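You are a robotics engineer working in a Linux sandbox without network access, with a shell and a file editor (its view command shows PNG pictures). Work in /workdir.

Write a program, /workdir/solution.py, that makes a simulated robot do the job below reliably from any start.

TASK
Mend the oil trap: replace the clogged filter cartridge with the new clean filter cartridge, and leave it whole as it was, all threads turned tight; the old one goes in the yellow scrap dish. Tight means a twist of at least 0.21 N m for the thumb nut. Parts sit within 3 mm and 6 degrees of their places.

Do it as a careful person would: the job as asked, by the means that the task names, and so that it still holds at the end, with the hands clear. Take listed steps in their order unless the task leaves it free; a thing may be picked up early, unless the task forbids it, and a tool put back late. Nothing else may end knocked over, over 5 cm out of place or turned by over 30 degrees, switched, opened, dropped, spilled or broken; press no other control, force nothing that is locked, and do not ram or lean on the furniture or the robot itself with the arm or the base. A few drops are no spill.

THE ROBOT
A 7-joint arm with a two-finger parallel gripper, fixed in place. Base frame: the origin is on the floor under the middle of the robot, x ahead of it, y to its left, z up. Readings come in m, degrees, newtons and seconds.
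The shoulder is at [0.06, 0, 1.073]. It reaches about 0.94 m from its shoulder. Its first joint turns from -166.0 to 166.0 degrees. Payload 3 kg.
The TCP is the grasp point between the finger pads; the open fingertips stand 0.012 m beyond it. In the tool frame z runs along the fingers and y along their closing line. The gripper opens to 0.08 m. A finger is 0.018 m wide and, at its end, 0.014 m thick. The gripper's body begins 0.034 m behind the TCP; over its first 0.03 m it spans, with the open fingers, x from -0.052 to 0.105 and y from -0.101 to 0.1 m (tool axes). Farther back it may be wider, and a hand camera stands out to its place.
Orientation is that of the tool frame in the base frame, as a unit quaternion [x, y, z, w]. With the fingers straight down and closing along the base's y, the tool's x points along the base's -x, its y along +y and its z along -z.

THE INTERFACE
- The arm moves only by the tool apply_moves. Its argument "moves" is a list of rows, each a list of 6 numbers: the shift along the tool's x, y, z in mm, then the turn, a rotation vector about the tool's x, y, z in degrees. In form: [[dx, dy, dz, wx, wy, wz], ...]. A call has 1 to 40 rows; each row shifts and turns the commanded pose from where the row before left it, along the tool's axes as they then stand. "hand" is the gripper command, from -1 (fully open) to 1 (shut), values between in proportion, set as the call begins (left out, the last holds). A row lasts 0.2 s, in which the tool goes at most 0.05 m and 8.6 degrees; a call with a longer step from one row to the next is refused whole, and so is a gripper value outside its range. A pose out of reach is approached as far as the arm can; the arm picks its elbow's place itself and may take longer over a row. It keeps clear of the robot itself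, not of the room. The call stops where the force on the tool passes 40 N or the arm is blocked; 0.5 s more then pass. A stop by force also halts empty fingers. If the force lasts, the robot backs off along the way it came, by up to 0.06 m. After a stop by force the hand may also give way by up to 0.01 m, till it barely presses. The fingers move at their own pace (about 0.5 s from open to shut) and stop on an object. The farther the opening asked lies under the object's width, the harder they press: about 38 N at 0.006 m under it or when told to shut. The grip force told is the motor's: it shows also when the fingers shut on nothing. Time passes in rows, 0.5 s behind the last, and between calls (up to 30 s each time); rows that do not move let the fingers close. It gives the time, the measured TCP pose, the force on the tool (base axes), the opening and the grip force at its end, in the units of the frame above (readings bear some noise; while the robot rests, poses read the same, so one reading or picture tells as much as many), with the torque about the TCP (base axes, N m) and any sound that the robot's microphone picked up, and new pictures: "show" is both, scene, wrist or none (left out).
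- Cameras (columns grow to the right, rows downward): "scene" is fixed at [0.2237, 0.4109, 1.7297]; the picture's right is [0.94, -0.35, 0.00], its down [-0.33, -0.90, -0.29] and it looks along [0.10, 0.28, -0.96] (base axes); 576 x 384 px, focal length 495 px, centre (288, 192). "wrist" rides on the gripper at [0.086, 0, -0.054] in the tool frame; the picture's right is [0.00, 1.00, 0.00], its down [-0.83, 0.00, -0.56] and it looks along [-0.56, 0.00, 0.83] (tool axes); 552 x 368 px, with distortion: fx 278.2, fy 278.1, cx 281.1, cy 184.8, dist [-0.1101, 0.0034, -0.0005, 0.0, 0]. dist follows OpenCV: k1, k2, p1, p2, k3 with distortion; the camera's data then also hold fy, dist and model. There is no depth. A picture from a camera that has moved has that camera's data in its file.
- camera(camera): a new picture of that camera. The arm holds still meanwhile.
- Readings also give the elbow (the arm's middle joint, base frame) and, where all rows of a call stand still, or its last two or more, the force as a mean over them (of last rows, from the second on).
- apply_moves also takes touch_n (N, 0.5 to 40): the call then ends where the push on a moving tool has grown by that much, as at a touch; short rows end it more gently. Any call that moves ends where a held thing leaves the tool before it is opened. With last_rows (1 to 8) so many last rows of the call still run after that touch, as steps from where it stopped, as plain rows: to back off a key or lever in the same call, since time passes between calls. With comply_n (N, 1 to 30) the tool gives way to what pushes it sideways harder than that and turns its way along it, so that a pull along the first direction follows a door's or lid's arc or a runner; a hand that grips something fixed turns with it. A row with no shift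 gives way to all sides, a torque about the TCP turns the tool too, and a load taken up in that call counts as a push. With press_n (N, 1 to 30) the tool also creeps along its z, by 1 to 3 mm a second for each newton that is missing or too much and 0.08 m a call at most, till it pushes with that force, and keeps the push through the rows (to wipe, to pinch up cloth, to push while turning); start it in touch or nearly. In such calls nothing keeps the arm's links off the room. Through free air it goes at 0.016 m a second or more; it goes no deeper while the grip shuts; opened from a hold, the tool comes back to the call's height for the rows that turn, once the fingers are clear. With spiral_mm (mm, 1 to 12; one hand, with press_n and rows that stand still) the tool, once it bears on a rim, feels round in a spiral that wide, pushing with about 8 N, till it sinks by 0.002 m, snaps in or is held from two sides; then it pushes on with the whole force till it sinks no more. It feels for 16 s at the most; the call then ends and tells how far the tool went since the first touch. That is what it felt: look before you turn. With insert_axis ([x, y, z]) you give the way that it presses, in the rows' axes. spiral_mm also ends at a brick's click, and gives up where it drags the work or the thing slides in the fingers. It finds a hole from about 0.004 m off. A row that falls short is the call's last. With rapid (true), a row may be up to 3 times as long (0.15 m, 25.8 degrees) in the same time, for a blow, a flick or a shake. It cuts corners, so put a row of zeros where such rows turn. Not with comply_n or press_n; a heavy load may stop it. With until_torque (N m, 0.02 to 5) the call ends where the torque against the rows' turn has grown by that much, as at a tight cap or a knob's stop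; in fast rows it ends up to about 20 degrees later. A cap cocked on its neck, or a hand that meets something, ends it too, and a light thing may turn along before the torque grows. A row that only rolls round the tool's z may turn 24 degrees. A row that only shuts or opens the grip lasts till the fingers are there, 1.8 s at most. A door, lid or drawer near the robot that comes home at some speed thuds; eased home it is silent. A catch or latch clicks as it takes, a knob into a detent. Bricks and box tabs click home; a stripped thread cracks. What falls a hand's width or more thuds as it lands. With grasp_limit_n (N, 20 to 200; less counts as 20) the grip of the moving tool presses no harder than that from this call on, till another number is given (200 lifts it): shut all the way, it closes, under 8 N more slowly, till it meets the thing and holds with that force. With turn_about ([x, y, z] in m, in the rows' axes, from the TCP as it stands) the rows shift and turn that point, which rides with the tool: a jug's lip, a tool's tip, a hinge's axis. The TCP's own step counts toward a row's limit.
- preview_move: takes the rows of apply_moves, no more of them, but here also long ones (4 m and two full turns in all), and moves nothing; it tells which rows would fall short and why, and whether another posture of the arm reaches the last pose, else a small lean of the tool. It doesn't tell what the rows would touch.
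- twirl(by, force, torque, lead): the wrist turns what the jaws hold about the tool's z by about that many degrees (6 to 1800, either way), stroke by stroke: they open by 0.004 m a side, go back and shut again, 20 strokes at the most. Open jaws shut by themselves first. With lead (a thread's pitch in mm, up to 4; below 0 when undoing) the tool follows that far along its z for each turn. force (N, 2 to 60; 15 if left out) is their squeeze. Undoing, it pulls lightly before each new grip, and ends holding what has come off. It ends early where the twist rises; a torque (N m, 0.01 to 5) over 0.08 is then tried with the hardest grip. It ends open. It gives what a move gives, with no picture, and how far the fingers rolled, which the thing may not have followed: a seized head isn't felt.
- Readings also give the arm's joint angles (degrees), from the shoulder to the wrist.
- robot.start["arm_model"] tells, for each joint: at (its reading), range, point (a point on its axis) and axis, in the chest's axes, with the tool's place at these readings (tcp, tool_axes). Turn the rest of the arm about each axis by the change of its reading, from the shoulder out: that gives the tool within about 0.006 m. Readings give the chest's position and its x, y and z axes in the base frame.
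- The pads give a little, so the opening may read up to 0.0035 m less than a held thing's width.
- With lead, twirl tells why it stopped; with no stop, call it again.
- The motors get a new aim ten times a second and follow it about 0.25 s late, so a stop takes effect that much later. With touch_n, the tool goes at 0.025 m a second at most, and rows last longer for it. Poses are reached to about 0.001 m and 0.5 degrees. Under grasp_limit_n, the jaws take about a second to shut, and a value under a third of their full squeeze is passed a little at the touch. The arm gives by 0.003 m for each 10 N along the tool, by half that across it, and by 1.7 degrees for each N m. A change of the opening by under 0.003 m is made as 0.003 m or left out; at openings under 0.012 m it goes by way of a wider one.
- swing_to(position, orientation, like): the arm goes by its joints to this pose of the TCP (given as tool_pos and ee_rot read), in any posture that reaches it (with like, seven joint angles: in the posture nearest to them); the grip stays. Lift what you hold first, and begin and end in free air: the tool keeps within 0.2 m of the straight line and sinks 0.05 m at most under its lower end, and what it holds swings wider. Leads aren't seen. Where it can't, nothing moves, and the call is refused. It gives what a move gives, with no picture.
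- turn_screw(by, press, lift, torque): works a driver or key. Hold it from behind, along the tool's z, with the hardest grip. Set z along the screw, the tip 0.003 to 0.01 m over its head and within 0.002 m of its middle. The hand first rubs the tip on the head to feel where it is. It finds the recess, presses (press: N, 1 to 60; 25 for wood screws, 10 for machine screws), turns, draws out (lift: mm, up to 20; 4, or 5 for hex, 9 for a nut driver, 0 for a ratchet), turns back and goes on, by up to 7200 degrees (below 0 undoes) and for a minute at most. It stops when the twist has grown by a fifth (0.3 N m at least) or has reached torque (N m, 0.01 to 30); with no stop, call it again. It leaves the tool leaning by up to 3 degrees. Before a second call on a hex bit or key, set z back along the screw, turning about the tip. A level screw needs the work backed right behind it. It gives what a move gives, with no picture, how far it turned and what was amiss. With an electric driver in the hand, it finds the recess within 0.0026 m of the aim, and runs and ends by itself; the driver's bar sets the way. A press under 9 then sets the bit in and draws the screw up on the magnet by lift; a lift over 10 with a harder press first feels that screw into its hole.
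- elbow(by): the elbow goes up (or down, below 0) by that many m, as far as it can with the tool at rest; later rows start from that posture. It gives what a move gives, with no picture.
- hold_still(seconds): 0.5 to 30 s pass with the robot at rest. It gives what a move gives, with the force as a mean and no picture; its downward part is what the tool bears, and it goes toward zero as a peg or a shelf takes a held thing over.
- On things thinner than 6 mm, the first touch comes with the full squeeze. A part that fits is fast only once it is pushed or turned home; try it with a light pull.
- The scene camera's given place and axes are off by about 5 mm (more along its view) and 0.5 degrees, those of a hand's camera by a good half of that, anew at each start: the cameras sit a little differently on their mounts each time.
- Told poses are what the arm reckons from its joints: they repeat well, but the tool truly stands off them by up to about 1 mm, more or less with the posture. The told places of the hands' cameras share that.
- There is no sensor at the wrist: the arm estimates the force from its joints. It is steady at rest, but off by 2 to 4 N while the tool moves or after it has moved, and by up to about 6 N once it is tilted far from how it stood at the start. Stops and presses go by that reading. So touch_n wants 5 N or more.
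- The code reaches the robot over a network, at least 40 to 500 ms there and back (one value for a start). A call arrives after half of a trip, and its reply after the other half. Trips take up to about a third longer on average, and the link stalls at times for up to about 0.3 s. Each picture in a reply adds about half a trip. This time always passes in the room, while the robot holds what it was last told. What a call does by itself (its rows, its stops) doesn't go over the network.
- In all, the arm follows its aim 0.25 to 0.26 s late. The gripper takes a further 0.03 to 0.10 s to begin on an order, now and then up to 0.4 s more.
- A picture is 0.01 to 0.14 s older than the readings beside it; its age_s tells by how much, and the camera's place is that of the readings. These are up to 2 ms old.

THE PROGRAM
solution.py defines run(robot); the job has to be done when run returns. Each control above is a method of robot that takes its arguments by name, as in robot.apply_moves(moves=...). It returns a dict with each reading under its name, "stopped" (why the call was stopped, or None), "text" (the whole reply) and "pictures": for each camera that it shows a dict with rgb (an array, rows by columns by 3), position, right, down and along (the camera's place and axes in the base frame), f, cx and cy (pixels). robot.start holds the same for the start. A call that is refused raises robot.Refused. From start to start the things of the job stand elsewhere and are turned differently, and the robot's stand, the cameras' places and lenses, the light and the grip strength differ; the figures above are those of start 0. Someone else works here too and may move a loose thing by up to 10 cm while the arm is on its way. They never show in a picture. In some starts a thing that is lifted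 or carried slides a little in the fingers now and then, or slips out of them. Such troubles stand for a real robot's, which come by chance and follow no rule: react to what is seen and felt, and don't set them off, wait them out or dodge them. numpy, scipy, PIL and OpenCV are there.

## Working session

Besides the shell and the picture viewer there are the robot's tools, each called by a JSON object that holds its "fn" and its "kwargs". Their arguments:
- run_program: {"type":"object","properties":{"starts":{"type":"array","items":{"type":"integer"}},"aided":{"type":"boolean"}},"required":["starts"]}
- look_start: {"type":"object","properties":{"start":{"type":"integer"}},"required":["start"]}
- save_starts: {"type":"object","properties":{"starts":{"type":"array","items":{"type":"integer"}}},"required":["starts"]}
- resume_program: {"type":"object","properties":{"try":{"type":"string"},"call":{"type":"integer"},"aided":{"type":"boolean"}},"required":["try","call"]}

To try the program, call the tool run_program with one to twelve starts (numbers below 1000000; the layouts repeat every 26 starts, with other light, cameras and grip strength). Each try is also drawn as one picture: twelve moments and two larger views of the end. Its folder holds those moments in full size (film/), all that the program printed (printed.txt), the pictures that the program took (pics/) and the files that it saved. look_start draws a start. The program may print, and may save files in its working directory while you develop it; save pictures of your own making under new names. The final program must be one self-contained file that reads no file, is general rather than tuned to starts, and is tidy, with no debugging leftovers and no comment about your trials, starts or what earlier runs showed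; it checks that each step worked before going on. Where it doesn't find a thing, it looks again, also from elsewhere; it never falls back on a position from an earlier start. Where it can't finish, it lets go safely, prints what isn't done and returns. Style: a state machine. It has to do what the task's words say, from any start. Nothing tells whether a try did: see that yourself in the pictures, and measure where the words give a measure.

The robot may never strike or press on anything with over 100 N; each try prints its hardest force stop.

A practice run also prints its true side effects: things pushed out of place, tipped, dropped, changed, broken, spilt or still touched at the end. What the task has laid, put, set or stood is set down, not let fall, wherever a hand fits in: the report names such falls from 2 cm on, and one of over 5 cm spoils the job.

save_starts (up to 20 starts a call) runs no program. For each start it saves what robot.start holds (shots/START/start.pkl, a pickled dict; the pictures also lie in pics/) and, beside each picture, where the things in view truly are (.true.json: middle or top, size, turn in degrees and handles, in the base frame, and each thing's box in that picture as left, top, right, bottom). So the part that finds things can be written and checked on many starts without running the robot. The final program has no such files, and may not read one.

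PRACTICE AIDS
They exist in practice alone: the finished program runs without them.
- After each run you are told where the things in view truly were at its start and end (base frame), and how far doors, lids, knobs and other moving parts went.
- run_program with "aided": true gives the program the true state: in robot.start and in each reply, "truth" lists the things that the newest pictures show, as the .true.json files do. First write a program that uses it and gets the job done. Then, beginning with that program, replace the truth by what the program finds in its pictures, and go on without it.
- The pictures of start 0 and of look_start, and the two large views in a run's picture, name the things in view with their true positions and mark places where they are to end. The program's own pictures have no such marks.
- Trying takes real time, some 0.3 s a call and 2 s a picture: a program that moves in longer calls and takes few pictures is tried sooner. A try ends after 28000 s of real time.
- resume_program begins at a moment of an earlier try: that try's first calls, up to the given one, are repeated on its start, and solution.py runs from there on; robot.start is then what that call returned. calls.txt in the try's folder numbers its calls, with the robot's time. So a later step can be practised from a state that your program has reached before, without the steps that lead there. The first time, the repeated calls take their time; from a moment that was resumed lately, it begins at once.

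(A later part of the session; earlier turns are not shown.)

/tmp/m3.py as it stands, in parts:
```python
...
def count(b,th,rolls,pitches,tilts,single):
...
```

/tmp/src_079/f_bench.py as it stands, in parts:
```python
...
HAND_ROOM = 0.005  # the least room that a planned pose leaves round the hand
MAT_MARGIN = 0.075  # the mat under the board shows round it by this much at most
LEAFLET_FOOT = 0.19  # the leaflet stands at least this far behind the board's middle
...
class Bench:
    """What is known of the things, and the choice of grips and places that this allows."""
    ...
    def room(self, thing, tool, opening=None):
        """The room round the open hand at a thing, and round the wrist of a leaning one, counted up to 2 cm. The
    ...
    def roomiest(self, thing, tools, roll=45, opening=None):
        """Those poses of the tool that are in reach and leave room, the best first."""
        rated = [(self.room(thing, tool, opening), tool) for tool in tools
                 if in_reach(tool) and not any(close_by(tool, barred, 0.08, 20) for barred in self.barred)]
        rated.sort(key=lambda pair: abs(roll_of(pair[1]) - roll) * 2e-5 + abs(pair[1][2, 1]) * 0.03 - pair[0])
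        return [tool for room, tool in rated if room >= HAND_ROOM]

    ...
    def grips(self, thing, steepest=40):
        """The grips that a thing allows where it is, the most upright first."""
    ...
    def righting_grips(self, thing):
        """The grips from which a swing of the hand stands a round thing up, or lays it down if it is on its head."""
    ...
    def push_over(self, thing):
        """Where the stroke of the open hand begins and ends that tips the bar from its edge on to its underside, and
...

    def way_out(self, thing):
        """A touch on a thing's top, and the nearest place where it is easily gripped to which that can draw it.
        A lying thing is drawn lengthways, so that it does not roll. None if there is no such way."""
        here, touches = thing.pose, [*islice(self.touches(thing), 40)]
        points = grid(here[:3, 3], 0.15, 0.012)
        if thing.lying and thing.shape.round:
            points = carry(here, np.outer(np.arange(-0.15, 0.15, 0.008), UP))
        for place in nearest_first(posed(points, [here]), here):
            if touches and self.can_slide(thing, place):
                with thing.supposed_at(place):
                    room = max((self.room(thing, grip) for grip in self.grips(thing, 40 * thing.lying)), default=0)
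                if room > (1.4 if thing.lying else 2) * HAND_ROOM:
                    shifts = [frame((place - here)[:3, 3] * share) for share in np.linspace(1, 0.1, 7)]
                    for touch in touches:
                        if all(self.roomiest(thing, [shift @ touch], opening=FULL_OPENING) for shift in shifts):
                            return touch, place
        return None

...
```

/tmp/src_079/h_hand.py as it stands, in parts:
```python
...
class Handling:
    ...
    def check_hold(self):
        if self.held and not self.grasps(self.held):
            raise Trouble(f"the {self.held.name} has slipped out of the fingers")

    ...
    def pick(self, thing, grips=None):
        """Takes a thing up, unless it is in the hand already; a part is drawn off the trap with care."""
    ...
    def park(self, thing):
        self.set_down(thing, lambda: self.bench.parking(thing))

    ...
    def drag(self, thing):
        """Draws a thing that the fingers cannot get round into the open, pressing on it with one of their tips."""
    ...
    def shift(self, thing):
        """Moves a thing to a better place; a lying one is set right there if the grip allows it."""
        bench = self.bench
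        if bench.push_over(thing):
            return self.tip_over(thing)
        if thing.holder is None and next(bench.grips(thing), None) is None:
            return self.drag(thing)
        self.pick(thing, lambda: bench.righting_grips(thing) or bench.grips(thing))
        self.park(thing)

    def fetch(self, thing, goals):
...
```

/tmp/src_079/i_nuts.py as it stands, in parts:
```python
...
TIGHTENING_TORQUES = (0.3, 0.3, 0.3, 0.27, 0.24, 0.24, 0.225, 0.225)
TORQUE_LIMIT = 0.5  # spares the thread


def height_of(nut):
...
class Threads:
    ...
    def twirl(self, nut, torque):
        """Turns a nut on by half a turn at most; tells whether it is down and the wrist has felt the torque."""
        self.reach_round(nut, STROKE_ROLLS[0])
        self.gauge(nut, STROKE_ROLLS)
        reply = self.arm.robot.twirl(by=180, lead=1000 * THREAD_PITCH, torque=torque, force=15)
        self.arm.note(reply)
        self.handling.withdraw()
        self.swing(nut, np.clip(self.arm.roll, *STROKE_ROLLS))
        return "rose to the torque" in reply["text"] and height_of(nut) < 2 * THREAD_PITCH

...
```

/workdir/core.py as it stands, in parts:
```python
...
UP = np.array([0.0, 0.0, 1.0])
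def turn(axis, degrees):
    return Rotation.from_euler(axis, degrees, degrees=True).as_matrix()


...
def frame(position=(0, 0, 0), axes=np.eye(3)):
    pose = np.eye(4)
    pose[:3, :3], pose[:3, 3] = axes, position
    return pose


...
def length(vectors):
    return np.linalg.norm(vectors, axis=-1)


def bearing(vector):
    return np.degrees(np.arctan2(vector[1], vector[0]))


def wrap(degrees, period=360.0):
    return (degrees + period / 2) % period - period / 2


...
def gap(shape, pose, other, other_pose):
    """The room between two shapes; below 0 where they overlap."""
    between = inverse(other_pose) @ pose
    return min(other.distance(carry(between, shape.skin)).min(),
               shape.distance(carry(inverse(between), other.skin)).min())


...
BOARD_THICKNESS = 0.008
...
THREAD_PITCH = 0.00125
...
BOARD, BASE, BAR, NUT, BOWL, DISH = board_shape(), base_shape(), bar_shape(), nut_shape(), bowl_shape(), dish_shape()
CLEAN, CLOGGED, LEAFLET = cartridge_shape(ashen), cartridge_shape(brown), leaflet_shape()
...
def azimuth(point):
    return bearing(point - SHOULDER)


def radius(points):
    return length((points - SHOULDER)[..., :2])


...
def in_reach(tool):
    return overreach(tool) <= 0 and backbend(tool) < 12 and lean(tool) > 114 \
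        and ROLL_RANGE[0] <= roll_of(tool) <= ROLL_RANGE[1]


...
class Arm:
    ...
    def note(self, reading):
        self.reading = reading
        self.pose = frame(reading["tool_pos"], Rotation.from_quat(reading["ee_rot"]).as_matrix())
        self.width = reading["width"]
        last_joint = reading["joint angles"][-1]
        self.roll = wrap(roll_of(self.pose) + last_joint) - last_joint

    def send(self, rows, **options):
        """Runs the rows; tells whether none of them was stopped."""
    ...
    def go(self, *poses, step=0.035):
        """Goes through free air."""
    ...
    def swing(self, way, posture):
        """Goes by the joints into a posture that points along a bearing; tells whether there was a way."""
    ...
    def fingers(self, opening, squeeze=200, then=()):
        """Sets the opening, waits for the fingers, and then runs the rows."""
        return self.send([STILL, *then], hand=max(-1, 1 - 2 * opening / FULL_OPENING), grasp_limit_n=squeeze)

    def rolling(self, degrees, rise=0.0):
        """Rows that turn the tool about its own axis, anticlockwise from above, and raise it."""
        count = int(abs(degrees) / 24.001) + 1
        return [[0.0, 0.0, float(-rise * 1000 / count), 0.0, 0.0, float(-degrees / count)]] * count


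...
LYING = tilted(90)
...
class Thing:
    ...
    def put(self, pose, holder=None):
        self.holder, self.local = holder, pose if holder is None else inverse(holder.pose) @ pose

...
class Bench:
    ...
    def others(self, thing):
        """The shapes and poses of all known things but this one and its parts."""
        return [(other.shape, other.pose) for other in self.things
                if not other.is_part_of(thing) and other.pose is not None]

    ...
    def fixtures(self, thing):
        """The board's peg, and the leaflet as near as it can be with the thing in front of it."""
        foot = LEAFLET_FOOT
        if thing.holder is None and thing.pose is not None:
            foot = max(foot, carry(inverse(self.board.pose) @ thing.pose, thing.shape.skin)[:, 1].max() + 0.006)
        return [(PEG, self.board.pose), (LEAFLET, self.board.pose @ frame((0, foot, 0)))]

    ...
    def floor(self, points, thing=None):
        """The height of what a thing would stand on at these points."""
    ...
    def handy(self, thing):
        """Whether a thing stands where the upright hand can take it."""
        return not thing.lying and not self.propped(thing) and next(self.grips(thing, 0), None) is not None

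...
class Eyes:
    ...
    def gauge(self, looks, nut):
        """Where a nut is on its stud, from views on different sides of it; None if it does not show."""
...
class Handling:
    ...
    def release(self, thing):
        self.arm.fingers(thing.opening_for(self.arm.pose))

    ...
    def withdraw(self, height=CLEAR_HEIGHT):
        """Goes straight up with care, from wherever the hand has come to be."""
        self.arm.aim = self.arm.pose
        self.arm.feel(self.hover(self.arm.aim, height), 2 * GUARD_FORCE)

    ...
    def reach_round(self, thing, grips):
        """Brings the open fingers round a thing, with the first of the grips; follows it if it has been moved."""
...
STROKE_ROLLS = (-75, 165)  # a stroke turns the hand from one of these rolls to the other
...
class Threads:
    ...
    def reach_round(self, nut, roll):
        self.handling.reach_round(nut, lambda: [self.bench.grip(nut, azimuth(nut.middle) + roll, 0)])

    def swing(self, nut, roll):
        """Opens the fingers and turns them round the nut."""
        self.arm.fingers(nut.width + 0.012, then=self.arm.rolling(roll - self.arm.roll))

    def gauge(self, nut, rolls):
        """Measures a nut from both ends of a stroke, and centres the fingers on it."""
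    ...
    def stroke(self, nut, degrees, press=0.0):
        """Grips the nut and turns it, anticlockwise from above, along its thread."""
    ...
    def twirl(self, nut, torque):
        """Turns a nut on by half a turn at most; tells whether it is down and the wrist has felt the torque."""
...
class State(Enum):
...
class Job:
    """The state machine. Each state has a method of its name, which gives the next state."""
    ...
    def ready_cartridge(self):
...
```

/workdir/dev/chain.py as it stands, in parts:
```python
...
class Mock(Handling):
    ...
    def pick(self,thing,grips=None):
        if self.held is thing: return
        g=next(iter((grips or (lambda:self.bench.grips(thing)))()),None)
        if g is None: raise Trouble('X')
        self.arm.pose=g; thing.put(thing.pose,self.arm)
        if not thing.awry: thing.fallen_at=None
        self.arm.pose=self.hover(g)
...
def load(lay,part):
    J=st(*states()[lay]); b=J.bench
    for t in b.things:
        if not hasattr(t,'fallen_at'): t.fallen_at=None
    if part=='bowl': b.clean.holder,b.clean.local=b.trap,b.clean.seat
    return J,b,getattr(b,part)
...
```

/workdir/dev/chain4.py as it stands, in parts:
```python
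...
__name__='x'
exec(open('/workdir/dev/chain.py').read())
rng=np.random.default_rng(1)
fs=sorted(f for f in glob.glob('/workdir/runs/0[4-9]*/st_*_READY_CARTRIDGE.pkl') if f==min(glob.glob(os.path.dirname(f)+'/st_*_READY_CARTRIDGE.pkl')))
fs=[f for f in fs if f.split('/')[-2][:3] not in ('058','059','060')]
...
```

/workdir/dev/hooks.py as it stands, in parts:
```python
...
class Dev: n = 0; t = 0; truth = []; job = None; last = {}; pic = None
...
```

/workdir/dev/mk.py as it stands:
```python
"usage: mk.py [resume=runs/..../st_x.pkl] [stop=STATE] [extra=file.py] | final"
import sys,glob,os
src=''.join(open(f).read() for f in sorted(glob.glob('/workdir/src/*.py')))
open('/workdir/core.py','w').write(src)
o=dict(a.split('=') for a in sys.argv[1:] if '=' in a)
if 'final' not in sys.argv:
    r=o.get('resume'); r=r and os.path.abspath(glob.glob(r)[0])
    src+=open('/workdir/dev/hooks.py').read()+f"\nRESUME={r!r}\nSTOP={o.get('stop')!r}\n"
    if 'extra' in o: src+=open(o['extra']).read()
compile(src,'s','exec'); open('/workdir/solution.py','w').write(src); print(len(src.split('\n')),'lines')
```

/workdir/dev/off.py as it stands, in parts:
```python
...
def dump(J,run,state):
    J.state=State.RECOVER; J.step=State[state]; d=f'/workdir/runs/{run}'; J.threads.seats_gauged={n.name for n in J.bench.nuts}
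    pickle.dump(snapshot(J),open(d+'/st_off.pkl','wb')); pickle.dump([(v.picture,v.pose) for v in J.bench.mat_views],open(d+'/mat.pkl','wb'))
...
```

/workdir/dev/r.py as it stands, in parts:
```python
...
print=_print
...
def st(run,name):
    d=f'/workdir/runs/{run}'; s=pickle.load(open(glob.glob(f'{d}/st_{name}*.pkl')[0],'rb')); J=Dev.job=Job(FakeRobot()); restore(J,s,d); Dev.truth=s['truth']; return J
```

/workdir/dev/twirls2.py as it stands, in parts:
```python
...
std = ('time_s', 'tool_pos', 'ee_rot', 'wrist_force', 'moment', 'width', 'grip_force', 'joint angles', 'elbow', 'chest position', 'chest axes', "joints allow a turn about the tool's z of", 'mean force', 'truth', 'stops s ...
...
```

```bash
cd /workdir && cat > dev/chain5.py <<'E'
"planner-level: far cartridge slips while it is lifted. chain5.py n inward(mm,..) layouts"
__name__='x'
exec(open('/workdir/dev/chain.py').read())
Mock.travel=lambda s,g:None; Mock.look_again=lambda s,t:None
fs=sorted(f for f in glob.glob('/workdir/runs/0[6-9]*/st_*_READY_CARTRIDGE.pkl') if f==min(glob.glob(os.path.dirname(f)+'/st_*_READY_CARTRIDGE.pkl')))
by={int(f.split('/')[-2].split('start')[1])%26:f for f in fs if f.split('/')[-2][:3]!='060'}
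def ld(f):
    J=st(f.split('/')[-2],os.path.basename(f)[3:-4])
    for t in J.bench.things:
        if not hasattr(t,'fallen_at'): t.fallen_at=None
    return J
def toppled(b,origin,rng):
    while True:
        R=turn('z',rng.uniform(0,360))@LYING
        c=origin+R[:,2]*rng.normal(0.042,0.008)+R[:,0]*rng.normal(0,0.015); c[2]=b.floor(c)+CLEAN.span
        q=frame(c,R)@frame(-CLEAN.middle)
        if not any(gap(CLEAN,q,*o)<-0.001 for o in b.others(b.clean)+[(BOARD,b.board.pose)]+b.fixtures(b.trap)): return q
for lay in list(map(int,sys.argv[3:])) or sorted(by):
    J=ld(by[lay]); b=J.bench
    if b.handy(b.clean): continue
    print(lay,by[lay].split('/')[-2],'r %.3f'%radius(b.clean.middle),'lying'*int(b.clean.lying),flush=True)
    for inward in map(int,sys.argv[2].split(',')):
        rng=np.random.default_rng(1); out={}; t0=time.time()
        for i in range(int(sys.argv[1])):
            J=ld(by[lay]); b=J.bench; H=J.handling; H.__class__=Mock; H.line=''
            o=b.clean.middle-inward/1000*turn('z',azimuth(b.clean.middle))[:,0]
            q=toppled(b,o,rng); b.clean.put(q); b.clean.fallen_at=frame(o); r0=radius(b.clean.middle)
            try: J.ready_cartridge(); r='ok'
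            except Trouble as e: r=str(e)[:12]
            out.setdefault(('d' if 'd' in H.line else '')+r,[]).append('%.0f/%.0f'%(r0*1e3,abs(wrap(bearing(q[:3,2])-azimuth(q[:3,3])))))
        print('   ',inward,{k:len(v) if k=='ok' else ' '.join(v) for k,v in out.items()},'%.0fs'%(time.time()-t0),flush=True)
E
nproc; (timeout 560 python3 dev/chain5.py 14 0,80 0 2 4 7 > /tmp/c5a.txt 2>&1 &  timeout 560 python3 dev/chain5.py 14 0,80 11 19 22 > /tmp/c5b.txt 2>&1; wait); cat /tmp/c5a.txt /tmp/c5b.txt
```

```text
2
0 078_start52 r 0.817 lying
    0 {'ok': 12, 'dok': '855/39 853/24'} 120s
    80 {'ok': 14} 90s
2 078_start2 r 0.868 
    0 {'ok': 7, 'R': '886/76 902/49 896/59 907/14 898/40 900/39 898/17'} 71s
    80 {'ok': 12, 'dok': '783/103 758/171'} 118s
4 084_start524 r 0.840 
    0 {'ok': 8, 'dok': '876/44 877/19 866/45 869/44 871/12 867/39'} 105s
11 084_start531 r 0.868 
    0 {'ok': 7, 'R': '899/59 908/32 885/76 884/57 889/57 891/51', 'dok': '902/31'} 99s
    80 {'ok': 14} 160s
19 077_start19 r 0.863 
    0 {'dok': '830/127 894/14 815/165 832/174', 'R': '884/73 899/46 889/62 856/106 901/17 891/43 893/42', 'ok': 3} 88s
    80 {'ok': 8, 'dok': '809/62 821/17 811/43 812/37 764/126 831/13'} 157s
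22 078_start48 r 0.877 
    0 {'R': '841/132 902/68 915/41 900/67 866/111 914/22 901/48 887/64 904/48 909/9 854/139 845/179', 'ok': 2} 19s
```

```bash
cd /workdir && cat > dev/tight5.py <<'E'

Job.ready_cartridge = lambda self: State.BRING_TRAP_NEAR
def _check(self):
    arm, th = self.arm, self.threads
    A, B = self.bench.nuts
    def yaw(nut):
        ts = [t for t in Dev.truth if t['name'] == 'thumb nut']
        base = [t['yaw'] for t in Dev.truth if t['name'] == 'oil trap base'][0]
        return int(wrap(base - min(ts, key=lambda t: length(nut.middle - t['centre']))['yaw'] + 90) - 90), base
    th.reach_round(B, STROKE_ROLLS[1]); th.gauge(B, STROKE_ROLLS[::-1]); th.stroke(B, 230)
    self.handling.release(B); self.handling.withdraw()
    out, LOG = [], []
    for nut, torque, force, by in ((A, .3, 15, 180), (B, .3, 15, 180), (B, .5, 15, 180), (B, .5, 25, 90), (B, .5, 60, 90)):
        th.reach_round(nut, STROKE_ROLLS[0]); th.gauge(nut, STROKE_ROLLS)
        b, t = yaw(nut)[1], Dev.t
        r = self.robot.twirl(by=by, lead=1.25, torque=torque, force=force); arm.note(r)
        out.append('%d%s(b%d,%.0fs)%s' % (yaw(nut)[0], '' if 'rose to the torque' in r['text'] else 's', yaw(nut)[1] - b, Dev.t - t, 'CRACK' * ('crack' in r['text'])))
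        LOG.append(('twirl', yaw(nut)[0], force, 'rose to the torque' in r['text']))
        self.handling.withdraw(); th.swing(nut, np.clip(arm.roll, *STROKE_ROLLS))
    print(*out)
    th.reach_round(B, STROKE_ROLLS[1]); th.gauge(B, STROKE_ROLLS[::-1])
    top, b = yaw(B)
    for step in (5, -5):
        arm.fingers(0)
        for i in range(40):
            arm.send(arm.rolling(step / 2, step / 720 * THREAD_PITCH) * 2)
            LOG.append((step, yaw(B)[0], arm.reading['moment'][2], yaw(B)[1] - b))
            if abs(wrap(yaw(B)[1] - b)) > 12 or (yaw(B)[0] < top - 135 if step > 0 else yaw(B)[0] >= top or arm.roll < -80): break
        self.handling.release(B)
        th.swing(B, STROKE_ROLLS[1]); b = yaw(B)[1]
    self.handling.withdraw()
    pickle.dump(LOG, open('soft.pkl', 'wb'))
    return State.DONE
Job.undo_nuts = _check
E
python3 dev/mk.py extra=dev/tight5.py
```

```text
2470 lines
```

{"fn": "run_program", "kwargs": {"starts": [525,526,527,528,532,533,535,388,368,516], "aided": true}}

```text
start 525: the program ran to its end; ended at 348 s after 180 calls; force stops 0; side effects: none; picture: runs/085_start525/film.png
truly, at the start (base frame, m): oil trap base middle [0.513, 0.654, 0.787], turned -20.0 degrees; clean filter cartridge middle [0.561, 0.538, 0.753], turned -23.0 degrees; trap bowl middle [0.513, 0.654, 0.788], turned -20.0 degrees; clamp bar middle [0.513, 0.654, 0.827], turned -20.0 degrees; thumb nut middle [0.461, 0.674, 0.84], turned -20.0 degrees; thumb nut middle [0.566, 0.635, 0.84], turned -20.0 degrees; clogged filter cartridge middle [0.513, 0.654, 0.78], turned -20.0 degrees; yellow scrap dish top [0.261, 0.699, 0.732], turned -4.0 degrees; parts board middle [0.445, 0.605, 0.727], turned -4.0 degrees
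truly, at the end (base frame, m): oil trap base middle [0.49, 0.658, 0.787], turned -44.0 degrees; clean filter cartridge middle [0.561, 0.538, 0.753], turned -23.0 degrees; trap bowl middle [0.49, 0.658, 0.788], turned -44.0 degrees; clamp bar middle [0.49, 0.658, 0.827], turned -45.0 degrees; thumb nut middle [0.45, 0.697, 0.84], turned -122.0 degrees; thumb nut middle [0.53, 0.619, 0.841], turned -3.0 degrees; clogged filter cartridge middle [0.49, 0.658, 0.78], turned -44.0 degrees; parts board middle [0.445, 0.605, 0.727], turned -4.0 degrees; yellow toner plug middle [0.734, 0.642, 0.726], turned -180.0 degrees; yellow toner plug middle [0.756, 0.702, 0.726], turned 180.0 degrees; purple toner plug middle [0.798, 0.702, 0.726], turned 180.0 degrees; scrap dish middle [0.262, 0.699, 0.74], turned -4.0 degrees; yellow toner lead middle [0.744, 0.843, 0.722]; oil trap leaflet middle [0.331, 0.929, 0.853], turned 5.0 degrees; purple toner lead middle [0.787, 0.843, 0.722]; red toner lead middle [0.829, 0.843, 0.722]
79(b0,16s) -103s(b0,11s) -87s(b0,10s) -58s(b0,18s) -38(b-1,13s)
calls 180 sim 348s real 668s cpu 18s

start 526: the program ran to its end; ended at 272 s after 166 calls; force stops 0; side effects: none; picture: runs/085_start526/film.png
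truly, at the start (base frame, m): oil trap base middle [0.455, 0.636, 0.787], turned 13.0 degrees; clean filter cartridge middle [0.465, 0.477, 0.753], turned 121.0 degrees; trap bowl middle [0.455, 0.636, 0.788], turned 13.0 degrees; clamp bar middle [0.455, 0.636, 0.827], turned 13.0 degrees; thumb nut middle [0.401, 0.623, 0.84], turned 13.0 degrees; thumb nut middle [0.51, 0.648, 0.84], turned 13.0 degrees; clogged filter cartridge middle [0.455, 0.636, 0.78], turned 13.0 degrees; yellow scrap dish top [0.195, 0.552, 0.732], turned -101.0 degrees; scrap dish middle [0.195, 0.552, 0.74], turned -101.0 degrees; purple face towel middle [-0.126, 0.65, 0.743], its own corners [[-0.204, 0.578, 0.728], [-0.047, 0.572, 0.739], [-0.055, 0.714, 0.753], [-0.182, 0.666, 0.763]], 29% lying open; white towel dish middle [-0.125, 0.65, 0.74], turned 0.0 degrees; parts board middle [0.344, 0.551, 0.727], turned 5.0 degrees
truly, at the end (base frame, m): oil trap base middle [0.454, 0.637, 0.787], turned 9.0 degrees; clean filter cartridge middle [0.465, 0.477, 0.753], turned 121.0 degrees; trap bowl middle [0.454, 0.637, 0.788], turned 9.0 degrees; clamp bar middle [0.454, 0.637, 0.827], turned 8.0 degrees; thumb nut middle [0.399, 0.628, 0.84], turned -60.0 degrees; thumb nut middle [0.509, 0.646, 0.84], turned 17.0 degrees; clogged filter cartridge middle [0.454, 0.637, 0.78], turned 9.0 degrees; yellow scrap dish top [0.196, 0.552, 0.732], turned -101.0 degrees; yellow toner plug middle [0.634, 0.592, 0.726], turned -180.0 degrees; yellow toner plug middle [0.656, 0.652, 0.726], turned 180.0 degrees; purple toner plug middle [0.677, 0.592, 0.726], turned -180.0 degrees; purple toner plug middle [0.698, 0.652, 0.726], turned 180.0 degrees; parts board middle [0.344, 0.551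, 0.727], turned 5.0 degrees; yellow toner lead middle [0.644, 0.793, 0.722]; red toner plug middle [0.719, 0.592, 0.726], turned -180.0 degrees; red toner plug middle [0.74, 0.652, 0.726], turned 180.0 degrees
70(b0,15s) -73(b0,18s) -56s(b0,11s) -45s(b0,10s) -8(b-3,16s)
calls 166 sim 272s real 517s cpu 14s

start 527: the program ran to its end; ended at 307 s after 171 calls; force stops 0; side effects: none; picture: runs/085_start527/film.png
truly, at the start (base frame, m): oil trap base middle [0.365, 0.655, 0.787], turned 5.0 degrees; clean filter cartridge middle [0.527, 0.696, 0.753], turned 139.0 degrees; trap bowl middle [0.365, 0.655, 0.788], turned 5.0 degrees; clamp bar middle [0.365, 0.655, 0.827], turned 5.0 degrees; thumb nut middle [0.309, 0.65, 0.84], turned 5.0 degrees; thumb nut middle [0.42, 0.66, 0.84], turned 5.0 degrees; clogged filter cartridge middle [0.365, 0.655, 0.78], turned 5.0 degrees; yellow scrap dish top [0.16, 0.773, 0.732], turned 3.0 degrees
truly, at the end (base frame, m): oil trap base middle [0.365, 0.654, 0.787], turned 3.0 degrees; clean filter cartridge middle [0.527, 0.696, 0.753], turned 139.0 degrees; trap bowl middle [0.365, 0.654, 0.788], turned 3.0 degrees; clamp bar middle [0.365, 0.654, 0.827], turned 3.0 degrees; thumb nut middle [0.309, 0.651, 0.84], turned -74.0 degrees; thumb nut middle [0.421, 0.657, 0.841], turned 37.0 degrees; clogged filter cartridge middle [0.365, 0.654, 0.78], turned 3.0 degrees; yellow scrap dish top [0.16, 0.773, 0.732], turned 3.0 degrees; parts board middle [0.353, 0.702, 0.727], turned 3.0 degrees; yellow toner plug middle [0.684, 0.742, 0.726], turned -180.0 degrees; scrap dish middle [0.16, 0.773, 0.74], turned 3.0 degrees; oil trap leaflet middle [0.428, 1.005, 0.853], turned -7.0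 degrees; purple toner plug middle [0.727, 0.742, 0.726], turned -180.0 degrees; yellow toner plug middle [0.705, 0.802, 0.726], turned -180.0 degrees; purple toner plug middle [0.748, 0.802, 0.726], turned -180.0 degrees; red toner plug middle [0.769, 0.742, 0.726], turned -180.0 degrees
79(b0,16s) -90(b0,19s) -74s(b0,12s) -55s(b-1,9s) -37(b0,13s)
calls 171 sim 307s real 547s cpu 16s

start 528: the program ran to its end; ended at 314 s after 165 calls; force stops 0; side effects: none; picture: runs/085_start528/film.png
truly, at the start (base frame, m): oil trap base middle [0.288, 0.678, 0.787], turned -50.0 degrees; clean filter cartridge middle [0.177, 0.634, 0.753], turned -81.0 degrees; trap bowl middle [0.288, 0.678, 0.788], turned -50.0 degrees; clamp bar middle [0.288, 0.678, 0.827], turned -50.0 degrees; thumb nut middle [0.252, 0.721, 0.84], turned -50.0 degrees; thumb nut middle [0.324, 0.634, 0.84], turned -50.0 degrees; clogged filter cartridge middle [0.288, 0.678, 0.78], turned -50.0 degrees; yellow scrap dish top [0.094, 0.747, 0.732], turned 129.0 degrees; parts board middle [0.195, 0.667, 0.727], turned -47.0 degrees
truly, at the end (base frame, m): oil trap base middle [0.29, 0.676, 0.787], turned -54.0 degrees; clean filter cartridge middle [0.176, 0.634, 0.753], turned -81.0 degrees; trap bowl middle [0.29, 0.676, 0.788], turned -54.0 degrees; clamp bar middle [0.289, 0.676, 0.827], turned -55.0 degrees; thumb nut middle [0.257, 0.722, 0.84], turned -137.0 degrees; thumb nut middle [0.322, 0.631, 0.841], turned -27.0 degrees; clogged filter cartridge middle [0.29, 0.676, 0.78], turned -54.0 degrees; yellow scrap dish top [0.094, 0.747, 0.732], turned 129.0 degrees; parts board middle [0.195, 0.667, 0.727], turned -47.0 degrees; oil trap leaflet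 middle [0.402, 0.86, 0.853], turned -46.0 degrees; yellow toner plug middle [0.443, 0.465, 0.726], turned 135.0 degrees; yellow toner plug middle [0.5, 0.492, 0.726], turned 135.0 degrees; purple toner plug middle [0.473, 0.435, 0.726], turned 135.0 degrees; scrap dish middle [0.094, 0.747, 0.74], turned 129.0 degrees; purple toner plug middle [0.531, 0.462, 0.726], turned 135.0 degrees; yellow toner lead middle [0.592, 0.6, 0.722]
84(b0,14s) -97(b0,20s) -84s(b-1,11s) -61s(b0,10s) -27s(b0,17s)
calls 165 sim 314s real 607s cpu 18s

start 532: the program ran to its end; ended at 277 s after 161 calls; force stops 0; side effects: none; picture: runs/085_start532/film.png
truly, at the start (base frame, m): oil trap base middle [0.783, 0.106, 0.787], turned -42.0 degrees; clean filter cartridge middle [0.764, -0.022, 0.753], turned 145.0 degrees; trap bowl middle [0.783, 0.106, 0.788], turned -42.0 degrees; clamp bar middle [0.783, 0.106, 0.827], turned -42.0 degrees; thumb nut middle [0.742, 0.144, 0.84], turned -42.0 degrees; thumb nut middle [0.825, 0.069, 0.84], turned -42.0 degrees; clogged filter cartridge middle [0.783, 0.106, 0.78], turned -42.0 degrees; yellow scrap dish top [0.603, 0.283, 0.732], turned -110.0 degrees; parts board middle [0.639, 0.164, 0.727], turned -45.0 degrees
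truly, at the end (base frame, m): oil trap base middle [0.791, 0.117, 0.787], turned -56.0 degrees; clean filter cartridge middle [0.764, -0.022, 0.753], turned 145.0 degrees; trap bowl middle [0.791, 0.117, 0.788], turned -56.0 degrees; clamp bar middle [0.791, 0.117, 0.827], turned -56.0 degrees; thumb nut middle [0.76, 0.163, 0.84], turned -128.0 degrees; thumb nut middle [0.823, 0.071, 0.841], turned 8.0 degrees; clogged filter cartridge middle [0.791, 0.117, 0.78], turned -56.0 degrees; yellow toner plug middle [0.867, -0.03, 0.726], turned 135.0 degrees; yellow toner plug middle [0.925, -0.003, 0.726], turned 135.0 degrees; purple toner plug middle [0.897, -0.06, 0.726], turned 135.0 degrees; purple toner plug middle [0.955, -0.033, 0.726], turned 135.0 degrees; red toner plug middle [0.927, -0.09, 0.726], turned 135.0 degrees; yellow toner lead middle [1.016, 0.106, 0.722]; red toner plug middle [0.985, -0.063, 0.726], turned 135.0 degrees; parts board middle [0.639, 0.164, 0.727], turned -45.0 degrees; purple toner lead middle [1.046, 0.075, 0.722]
74(b0,16s) -77(b0,19s) -58s(b-1,10s) -42s(b0,9s) -34(b0,12s)
calls 161 sim 277s real 508s cpu 20s

start 533: the program ran to its end; ended at 277 s after 164 calls; force stops 0; side effects: none; picture: runs/085_start533/film.png
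truly, at the start (base frame, m): oil trap base middle [0.456, 0.605, 0.787], turned -7.0 degrees; clean filter cartridge middle [0.607, 0.562, 0.753], turned 125.0 degrees; trap bowl middle [0.456, 0.605, 0.788], turned -7.0 degrees; clamp bar middle [0.456, 0.605, 0.827], turned -7.0 degrees; thumb nut middle [0.401, 0.612, 0.84], turned -7.0 degrees; thumb nut middle [0.512, 0.598, 0.84], turned -7.0 degrees; clogged filter cartridge middle [0.456, 0.605, 0.78], turned -7.0 degrees; yellow scrap dish top [0.251, 0.696, 0.732], turned -4.0 degrees; parts board middle [0.435, 0.602, 0.727], turned -4.0 degrees; scrap dish middle [0.251, 0.696, 0.74], turned -4.0 degrees
truly, at the end (base frame, m): oil trap base middle [0.457, 0.604, 0.787], turned -9.0 degrees; clean filter cartridge middle [0.607, 0.562, 0.753], turned 125.0 degrees; trap bowl middle [0.457, 0.604, 0.788], turned -9.0 degrees; clamp bar middle [0.457, 0.604, 0.827], turned -9.0 degrees; thumb nut middle [0.401, 0.613, 0.84], turned -86.0 degrees; thumb nut middle [0.512, 0.596, 0.841], turned 42.0 degrees; clogged filter cartridge middle [0.457, 0.604, 0.78], turned -9.0 degrees; yellow scrap dish top [0.251, 0.696, 0.732], turned -4.0 degrees; parts board middle [0.434, 0.602, 0.727], turned -4.0 degrees; yellow toner plug middle [0.734, 0.642, 0.726], turned -180.0 degrees; yellow toner plug middle [0.756, 0.702, 0.726], turned 180.0 degrees; purple toner plug middle [0.777, 0.642, 0.726], turned -180.0 degrees; scrap dish middle [0.251, 0.696, 0.74], turned -4.0 degrees; purple toner plug middle [0.798, 0.702, 0.726], turned 180.0 degrees; oil trap leaflet middle [0.398, 0.92, 0.853], turned 3.0 degrees; red toner plug middle [0.819, 0.642, 0.726], turned -180.0 degrees
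79(b0,23s) -86(b0,18s) -74s(b-1,10s) -59s(b0,10s) -51(b0,13s)
calls 164 sim 277s real 514s cpu 16s

start 535: the program ran to its end; ended at 292 s after 166 calls; force stops 0; side effects: none; picture: runs/085_start535/film.png
truly, at the start (base frame, m): oil trap base middle [0.358, 0.683, 0.787], turned -15.0 degrees; clean filter cartridge middle [0.287, 0.541, 0.753], turned -119.0 degrees; trap bowl middle [0.358, 0.683, 0.788], turned -15.0 degrees; clamp bar middle [0.358, 0.683, 0.827], turned -15.0 degrees; thumb nut middle [0.304, 0.697, 0.84], turned -15.0 degrees; thumb nut middle [0.412, 0.669, 0.84], turned -15.0 degrees; clogged filter cartridge middle [0.358, 0.683, 0.78], turned -15.0 degrees; yellow scrap dish top [0.158, 0.684, 0.732], turned 171.0 degrees
truly, at the end (base frame, m): oil trap base middle [0.358, 0.681, 0.787], turned -16.0 degrees; clean filter cartridge middle [0.287, 0.541, 0.753], turned -119.0 degrees; trap bowl middle [0.358, 0.681, 0.788], turned -17.0 degrees; clamp bar middle [0.358, 0.681, 0.827], turned -17.0 degrees; thumb nut middle [0.304, 0.697, 0.84], turned -89.0 degrees; thumb nut middle [0.412, 0.665, 0.841], turned 2.0 degrees; clogged filter cartridge middle [0.358, 0.681, 0.78], turned -16.0 degrees; parts board middle [0.262, 0.612, 0.727], turned -2.0 degrees; yellow toner plug middle [0.584, 0.642, 0.726], turned -180.0 degrees; yellow toner plug middle [0.606, 0.702, 0.726], turned 180.0 degrees; purple toner plug middle [0.627, 0.642, 0.726], turned -180.0 degrees; purple toner plug middle [0.648, 0.702, 0.726], turned 180.0 degrees; scrap dish middle [0.158, 0.684, 0.74], turned 171.0 degrees; yellow toner lead middle [0.594, 0.843, 0.722]; red toner plug middle [0.669, 0.642, 0.726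], turned -180.0 degrees; oil trap leaflet middle [0.273, 0.932, 0.853], turned 4.0 degrees
73(b0,14s) -86s(b0,11s) -47s(b-1,21s) -44s(b0,10s) -21(b0,13s)
calls 166 sim 292s real 573s cpu 19s

start 388: the program ran to its end; ended at 312 s after 165 calls; force stops 0; side effects: none; picture: runs/085_start388/film.png
truly, at the start (base frame, m): oil trap base middle [0.243, 0.685, 0.787], turned -20.0 degrees; clean filter cartridge middle [0.44, 0.648, 0.753], turned 71.0 degrees; trap bowl middle [0.243, 0.685, 0.788], turned -20.0 degrees; clamp bar middle [0.243, 0.685, 0.827], turned -20.0 degrees; thumb nut middle [0.19, 0.703, 0.84], turned -20.0 degrees; thumb nut middle [0.295, 0.666, 0.84], turned -20.0 degrees; clogged filter cartridge middle [0.243, 0.685, 0.78], turned -20.0 degrees; yellow scrap dish top [0.047, 0.793, 0.732], turned 0.0 degrees
truly, at the end (base frame, m): oil trap base middle [0.243, 0.683, 0.787], turned -21.0 degrees; clean filter cartridge middle [0.44, 0.648, 0.753], turned 71.0 degrees; trap bowl middle [0.243, 0.683, 0.788], turned -22.0 degrees; clamp bar middle [0.243, 0.683, 0.827], turned -22.0 degrees; thumb nut middle [0.19, 0.704, 0.84], turned -98.0 degrees; thumb nut middle [0.295, 0.663, 0.841], turned 10.0 degrees; clogged filter cartridge middle [0.243, 0.683, 0.78], turned -21.0 degrees; yellow scrap dish top [0.047, 0.793, 0.732], turned 0.0 degrees; parts board middle [0.237, 0.711, 0.727], turned 0.0 degrees; scrap dish middle [0.047, 0.793, 0.74], turned 0.0 degrees; yellow toner plug middle [0.584, 0.742, 0.726], turned -180.0 degrees; oil trap leaflet middle [0.255, 1.029, 0.853], turned 6.0 degrees; yellow toner plug middle [0.606, 0.802, 0.726], turned 180.0 degrees; purple toner plug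 middle [0.627, 0.742, 0.726], turned -180.0 degrees; purple toner plug middle [0.648, 0.802, 0.726], turned 180.0 degrees; red toner plug middle [0.669, 0.742, 0.726], turned -180.0 degrees
78(b0,16s) -86(b0,19s) -54s(b0,11s) -38(b0,12s) -33(b0,13s)
calls 165 sim 312s real 566s cpu 15s

start 368: the program ran to its end; ended at 341 s after 177 calls; force stops 0; side effects: none; picture: runs/085_start368/film.png
truly, at the start (base frame, m): oil trap base middle [0.354, 0.747, 0.787], turned 49.0 degrees; clean filter cartridge middle [0.544, 0.683, 0.753], turned -111.0 degrees; trap bowl middle [0.354, 0.747, 0.788], turned 49.0 degrees; clamp bar middle [0.354, 0.747, 0.827], turned 49.0 degrees; thumb nut middle [0.317, 0.705, 0.84], turned 49.0 degrees; thumb nut middle [0.391, 0.789, 0.84], turned 49.0 degrees; clogged filter cartridge middle [0.354, 0.747, 0.78], turned 49.0 degrees; yellow scrap dish top [0.141, 0.796, 0.732], turned -3.0 degrees; purple face towel middle [-0.126, 0.8, 0.743], its own corners [[-0.204, 0.728, 0.728], [-0.047, 0.722, 0.739], [-0.055, 0.864, 0.753], [-0.182, 0.816, 0.763]], 29% lying open
truly, at the end (base frame, m): oil trap base middle [0.327, 0.672, 0.787], turned 44.0 degrees; clean filter cartridge middle [0.544, 0.683, 0.753], turned -111.0 degrees; trap bowl middle [0.327, 0.672, 0.788], turned 44.0 degrees; clamp bar middle [0.327, 0.672, 0.827], turned 43.0 degrees; thumb nut middle [0.286, 0.634, 0.84], turned -37.0 degrees; thumb nut middle [0.367, 0.711, 0.841], turned 96.0 degrees; clogged filter cartridge middle [0.327, 0.672, 0.78], turned 44.0 degrees; yellow scrap dish top [0.141, 0.796, 0.732], turned -3.0 degrees; parts board middle [0.327, 0.707, 0.727], turned -3.0 degrees; scrap dish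 middle [0.141, 0.796, 0.74], turned -3.0 degrees; oil trap leaflet middle [0.316, 1.002, 0.853], turned -4.0 degrees; yellow toner plug middle [0.634, 0.742, 0.726], turned -180.0 degrees; yellow toner plug middle [0.655, 0.802, 0.726], turned -180.0 degrees; purple toner plug middle [0.677, 0.742, 0.726], turned -180.0 degrees; purple toner plug middle [0.698, 0.802, 0.726], turned -180.0 degrees; red toner plug middle [0.719, 0.742, 0.726], turned -180.0 degrees
83(b0,15s) -103(b-1,18s) -65s(b-3,11s) -63s(b0,10s) -55(b0,13s)
calls 177 sim 341s real 615s cpu 19s

start 516: the program ran to its end; ended at 289 s after 167 calls; force stops 0; side effects: none; picture: runs/085_start516/film.png
truly, at the start (base frame, m): oil trap base middle [0.42, 0.641, 0.787], turned -5.0 degrees; clean filter cartridge middle [0.612, 0.679, 0.753], turned -132.0 degrees; trap bowl middle [0.42, 0.641, 0.788], turned -5.0 degrees; clamp bar middle [0.42, 0.641, 0.827], turned -5.0 degrees; thumb nut middle [0.364, 0.647, 0.84], turned -5.0 degrees; thumb nut middle [0.476, 0.636, 0.84], turned -5.0 degrees; clogged filter cartridge middle [0.42, 0.641, 0.78], turned -5.0 degrees; yellow scrap dish top [0.332, 0.759, 0.732], turned -90.0 degrees
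truly, at the end (base frame, m): oil trap base middle [0.42, 0.64, 0.787], turned -7.0 degrees; clean filter cartridge middle [0.612, 0.679, 0.753], turned -132.0 degrees; trap bowl middle [0.42, 0.64, 0.788], turned -7.0 degrees; clamp bar middle [0.42, 0.64, 0.827], turned -8.0 degrees; thumb nut middle [0.364, 0.647, 0.84], turned -88.0 degrees; thumb nut middle [0.475, 0.633, 0.841], turned 41.0 degrees; clogged filter cartridge middle [0.42, 0.64, 0.78], turned -7.0 degrees; yellow scrap dish top [0.332, 0.759, 0.732], turned -90.0 degrees; parts board middle [0.434, 0.67, 0.727], turned 0.0 degrees; scrap dish middle [0.332, 0.759, 0.74], turned -90.0 degrees; yellow toner plug middle [0.734, 0.692, 0.726], turned -180.0 degrees; yellow toner plug middle [0.756, 0.752, 0.726], turned 180.0 degrees; purple toner plug middle [0.777, 0.692, 0.726], turned -180.0 degrees; oil trap leaflet middle [0.328, 0.973, 0.853], turned 3.0 degrees; purple toner plug middle [0.798, 0.752, 0.726], turned 180.0 degrees; red toner plug middle [0.819, 0.692, 0.726], turned -180.0 degrees
83s(b0,9s) -103(b-1,18s) -61s(b-1,20s) -59s(b0,10s) -52(b0,13s)
calls 167 sim 289s real 538s cpu 15s
```

```bash
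cd /workdir && cat > dev/soft.py <<'E'
import pickle,glob,numpy as np,sys
P=[];T=[]
for f in sorted(glob.glob(f'runs/{sys.argv[1]}_*/soft.pkl')):
    L=pickle.load(open(f,'rb')); tw=[r[1] for r in L if r[0]=='twirl']; A=tw[0]
    x=lambda b:b+3.0*A
    T.append([x(b) for b in tw[1:]])
    R=[r for r in L if r[0]!='twirl']
    for p,r in zip(R,R[1:]):
        if r[0]==p[0] and abs(r[1]-p[1])>=4: P.append((r[0],x(r[1]),r[2]))
P=np.array(P);T=np.array(T)
for lo in range(40,220,15):
    s=(P[:,1]>=lo)&(P[:,1]<lo+15); d,u=P[s&(P[:,0]<0),2],P[s&(P[:,0]>0),2]
    if len(d) and len(u): print(lo,'do %.3f+-%.3f (%d) undo %.3f (%d)'%(d.mean(),d.std(),len(d),u.mean(),len(u)))
print(T); print(T.mean(0),T.std(0))
E
python3 dev/soft.py 085
```

```text
55 do 0.124+-0.122 (7) undo -0.140 (21)
70 do 0.084+-0.101 (26) undo -0.132 (26)
85 do 0.097+-0.101 (31) undo -0.150 (30)
100 do 0.171+-0.099 (29) undo -0.163 (30)
115 do 0.168+-0.097 (29) undo -0.199 (30)
130 do 0.212+-0.098 (32) undo -0.216 (30)
145 do 0.283+-0.096 (31) undo -0.237 (29)
160 do 0.371+-0.083 (27) undo -0.311 (30)
175 do 0.442+-0.116 (27) undo -0.357 (26)
190 do 0.491+-0.153 (21) undo -0.359 (9)
205 do 0.643+-0.113 (3) undo -0.153 (3)
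[[146. 184. 186. 194.]
 [148. 180. 196. 201.]
 [146. 188. 190. 197.]
 [134. 150. 179. 199.]
 [137. 154. 165. 202.]
 [147. 163. 182. 200.]
 [155. 168. 191. 225.]
 [145. 164. 180. 188.]
 [151. 163. 178. 186.]
 [133. 172. 175. 198.]]
[144.2 168.6 182.2 199. ] [ 6.88186021 11.8253964   8.50646813 10.04987562]
```

```bash
cd /workdir && python3 - <<'E'
def rep(f,a,b):
    s=open(f).read(); assert s.count(a)==1,(f,a); open(f,'w').write(s.replace(a,b))
rep('src/i_nuts.py','TORQUE_LIMIT = 0.5  # spares the thread\n','TORQUE_LIMIT = 0.5  # spares the thread\nTWIRL_SQUEEZE = 25  # N, with which the fingers slip over a nut before the trap turns along\n')
rep('src/i_nuts.py','torque=torque, force=15)','torque=torque, force=TWIRL_SQUEEZE)')
rep('src/h_hand.py','''        if thing.holder is None and next(bench.grips(thing), None) is None:
            return self.drag(thing)
        self.pick(thing, lambda: bench.righting_grips(thing) or bench.grips(thing))
        self.park(thing)
''','''        if loose and next(bench.grips(thing), None) is None:
            return self.drag(thing)
        self.pick(thing, lambda: bench.righting_grips(thing) or bench.grips(thing))
        if loose and (way := bench.way_in(thing, self.arm.aim)):
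            self.arm.go(*way)
            self.check_hold()
        self.park(thing)
''')
rep('src/h_hand.py','''        bench = self.bench
        if bench.push_over(thing):''','''        bench, loose = self.bench, thing.holder is None
        if bench.push_over(thing):''')
rep('src/f_bench.py','''    def way_out(self, thing):''','''    def way_in(self, thing, tool):
        """The tool's poses that lift a held thing on a slant, in from the edge of the arm's reach as far as there is
        room. There are none for a thing that is well in reach."""
        inward, lift = -turn("z", azimuth(thing.middle))[:, 0], 1.5 * BOARD_THICKNESS
        for way, slope in product(np.arange(radius(thing.middle) - EASY_REACH, 0.025, -0.02), (0.4, 0.8, 1.6)):
            shifts = [frame(lift * UP + share * way * (inward + slope * UP)) for share in np.linspace(0, 1, 7)]
            if all(self.roomiest(thing, [shift @ tool]) for shift in shifts) and all(
                    gap(thing.shape, shift @ thing.pose, *other) > 2 * HAND_ROOM
                    for shift in shifts for other in self.others(thing)):
                return shifts[0] @ tool, shifts[-1] @ tool
        return ()

    def way_out(self, thing):''')
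rep('src/f_bench.py','MAT_MARGIN = 0.075','EASY_REACH = 0.75  # a thing that topples this far from the shoulder can still be taken up\nMAT_MARGIN = 0.075')
E
cat > /tmp/wi.py <<'E'
__name__='x'
exec(open('/workdir/dev/chain.py').read())
fs=sorted(f for f in glob.glob('/workdir/runs/0[6-9]*/st_*_READY_CARTRIDGE.pkl') if f==min(glob.glob(os.path.dirname(f)+'/st_*_READY_CARTRIDGE.pkl')) and f.split('/')[-2][:3]!='060')
for f in sorted(fs,key=lambda f:int(f.split('/')[-2].split('start')[1])%26):
    J=st(f.split('/')[-2],os.path.basename(f)[3:-4]); b=J.bench; c=b.clean
    for t in b.things:
        if not hasattr(t,'fallen_at'): t.fallen_at=None
    if b.handy(c): continue
    g=next(iter(b.righting_grips(c) or b.grips(c)),None)
    if g is None: print(f,'no grip'); continue
    J.arm.pose=g; c.put(c.pose,J.arm); t0=time.time(); w=b.way_in(c,g)
    print(int(f.split('/')[-2].split('start')[1])%26,f.split('/')[-2],'r %.3f'%radius(c.middle),'room %.3f'%b.room(c,g),w and 'in %.3f up %.3f'%(radius(g[:3,3])-radius(w[1][:3,3]),(w[1]-g)[2,3]),'%.2fs'%(time.time()-t0))
E
python3 /tmp/wi.py; python3 --version
```

```text
0 063_start364 r 0.815 room 0.020 in 0.065 up 0.038 0.04s
0 070_start312 r 0.814 room 0.020 in 0.064 up 0.038 0.05s
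0 073_start416 r 0.814 room 0.020 in 0.064 up 0.038 0.04s
0 074_start416 r 0.814 room 0.020 in 0.064 up 0.038 0.04s
0 074_start442 r 0.813 room 0.020 in 0.063 up 0.037 0.04s
0 077_start312 r 0.815 room 0.020 in 0.065 up 0.038 0.04s
0 078_start0 r 0.815 room 0.020 in 0.065 up 0.038 0.04s
0 078_start26 r 0.820 room 0.020 in 0.070 up 0.040 0.05s
0 078_start52 r 0.817 room 0.020 in 0.067 up 0.039 0.04s
2 063_start366 r 0.870 room 0.017 in 0.120 up 0.108 0.08s
2 070_start314 r 0.867 room 0.020 in 0.117 up 0.106 0.08s
2 073_start418 r 0.867 room 0.020 in 0.117 up 0.106 0.09s
2 074_start418 r 0.867 room 0.020 in 0.117 up 0.106 0.08s
2 077_start366 r 0.870 room 0.017 in 0.120 up 0.108 0.08s
2 078_start2 r 0.868 room 0.020 in 0.118 up 0.107 0.09s
4 063_start368 r 0.836 room 0.020 in 0.086 up 0.046 0.05s
4 070_start368 r 0.836 room 0.020 in 0.086 up 0.046 0.04s
4 074_start420 r 0.836 room 0.020 in 0.086 up 0.046 0.05s
4 078_start4 r 0.836 room 0.020 in 0.086 up 0.047 0.05s
4 084_start524 r 0.840 room 0.020 in 0.090 up 0.048 0.05s
4 085_start368 r 0.836 room 0.020 in 0.086 up 0.046 0.05s
7 063_start371 r 0.840 room 0.012 in 0.090 up 0.155 0.09s
7 070_start33 r 0.839 room 0.011 in 0.089 up 0.154 0.09s
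7 078_start7 r 0.838 room 0.011 in 0.088 up 0.153 0.09s
7 084_start527 r 0.839 room 0.011 in 0.089 up 0.155 0.09s
7 085_start527 r 0.839 room 0.011 in 0.089 up 0.155 0.09s
11 061_start349 r 0.869 room 0.020 in 0.119 up 0.107 0.08s
11 062_start349 r 0.869 room 0.020 in 0.119 up 0.107 0.08s
/workdir/runs/068_start401/st_011_READY_CARTRIDGE.pkl no grip
/workdir/runs/076_start505/st_012_READY_CARTRIDGE.pkl no grip
11 077_start323 r 0.871 room 0.012 in 0.121 up 0.061 0.06s
11 077_start401 r 0.874 room 0.012 in 0.124 up 0.062 0.06s
11 077_start505 r 0.870 room 0.020 in 0.120 up 0.108 0.09s
11 078_start401 r 0.874 room 0.012 in 0.124 up 0.062 0.06s
11 078_start505 r 0.870 room 0.020 in 0.120 up 0.108 0.10s
11 084_start531 r 0.868 room 0.020 in 0.118 up 0.106 0.10s
18 061_start356 r 0.801 room 0.020 in 0.051 up 0.032 0.05s
18 062_start356 r 0.801 room 0.020 in 0.051 up 0.032 0.05s
18 069_start408 r 0.801 room 0.020 in 0.051 up 0.032 0.04s
18 078_start18 r 0.800 room 0.020 in 0.050 up 0.032 0.05s
19 061_start357 r 0.861 room 0.017 in 0.111 up 0.057 0.07s
19 069_start409 r 0.861 room 0.018 in 0.111 up 0.056 0.06s
19 070_start331 r 0.861 room 0.016 in 0.111 up 0.057 0.07s
19 077_start19 r 0.863 room 0.018 in 0.113 up 0.057 0.07s
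22 063_start360 r 0.876 room 0.007 in 0.126 up 0.214 0.10s
22 069_start412 r 0.874 room 0.008 in 0.124 up 0.210 0.10s
22 077_start360 r 0.876 room 0.007 in 0.126 up 0.214 0.09s
22 078_start48 r 0.877 room 0.007 () 0.32s
22 085_start516 r 0.879 room 0.006 in 0.129 up 0.218 0.09s
Python 3.13.15
```

```bash
cd /workdir && python3 - <<'E'
def rep(f,a,b):
    s=open(f).read(); assert s.count(a)==1,(f,a); open(f,'w').write(s.replace(a,b))
rep('src/f_bench.py','''        for way, slope in product(np.arange(radius(thing.middle) - EASY_REACH, 0.025, -0.02), (0.4, 0.8, 1.6)):
            shifts = [frame(lift * UP + share * way * (inward + slope * UP)) for share in np.linspace(0, 1, 7)]
            if all(self.roomiest(thing, [shift @ tool]) for shift in shifts) and all(
                    gap(thing.shape, shift @ thing.pose, *other) > 2 * HAND_ROOM
                    for shift in shifts for other in self.others(thing)):
                return shifts[0] @ tool, shifts[-1] @ tool
''','''        for way, rise in product(np.arange(radius(thing.middle) - EASY_REACH, 0.025, -0.02), (0.04, 0.08, 0.12)):
            shifts = [frame(lift * UP + share * (way * inward + rise * UP)) for share in np.linspace(0, 1, 12)]
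            gaps = [self.room(thing, shift @ tool) for shift in shifts[1:]]
            gaps += [gap(thing.shape, shift @ thing.pose, *other) for shift in shifts for other in self.others(thing)]
            if min(gaps) > 2 * HAND_ROOM and in_reach(shifts[-1] @ tool):
                return shifts[0] @ tool, shifts[-1] @ tool
''')
E
python3 /tmp/wi.py | awk '!s[$1]++ || $1==22 || $1==11 || $1==7'
```

```text
0 063_start364 r 0.815 room 0.020 in 0.065 up 0.052 0.07s
2 063_start366 r 0.870 room 0.017 in 0.120 up 0.092 0.17s
4 063_start368 r 0.836 room 0.020 in 0.086 up 0.052 0.08s
7 063_start371 r 0.840 room 0.012 in 0.070 up 0.132 0.50s
7 070_start33 r 0.839 room 0.011 in 0.069 up 0.132 0.52s
7 078_start7 r 0.838 room 0.011 in 0.068 up 0.132 0.50s
7 084_start527 r 0.839 room 0.011 in 0.069 up 0.132 0.55s
7 085_start527 r 0.839 room 0.011 in 0.069 up 0.132 0.49s
11 061_start349 r 0.869 room 0.020 in 0.119 up 0.092 0.16s
11 062_start349 r 0.869 room 0.020 in 0.119 up 0.092 0.16s
/workdir/runs/068_start401/st_011_READY_CARTRIDGE.pkl no grip
/workdir/runs/076_start505/st_012_READY_CARTRIDGE.pkl no grip
11 077_start323 r 0.871 room 0.012 in 0.121 up 0.092 0.17s
11 077_start401 r 0.874 room 0.012 in 0.124 up 0.092 0.16s
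11 077_start505 r 0.870 room 0.020 in 0.120 up 0.092 0.16s
11 078_start401 r 0.874 room 0.012 in 0.124 up 0.092 0.16s
11 078_start505 r 0.870 room 0.020 in 0.120 up 0.092 0.17s
11 084_start531 r 0.868 room 0.020 in 0.118 up 0.092 0.17s
18 061_start356 r 0.801 room 0.020 in 0.051 up 0.052 0.09s
19 061_start357 r 0.861 room 0.017 in 0.091 up 0.132 0.53s
22 063_start360 r 0.876 room 0.007 in 0.106 up 0.132 0.54s
22 069_start412 r 0.874 room 0.008 in 0.104 up 0.132 0.58s
22 077_start360 r 0.876 room 0.007 in 0.106 up 0.132 0.57s
22 078_start48 r 0.877 room 0.007 () 1.56s
22 085_start516 r 0.879 room 0.006 in 0.049 up 0.132 1.39s
```

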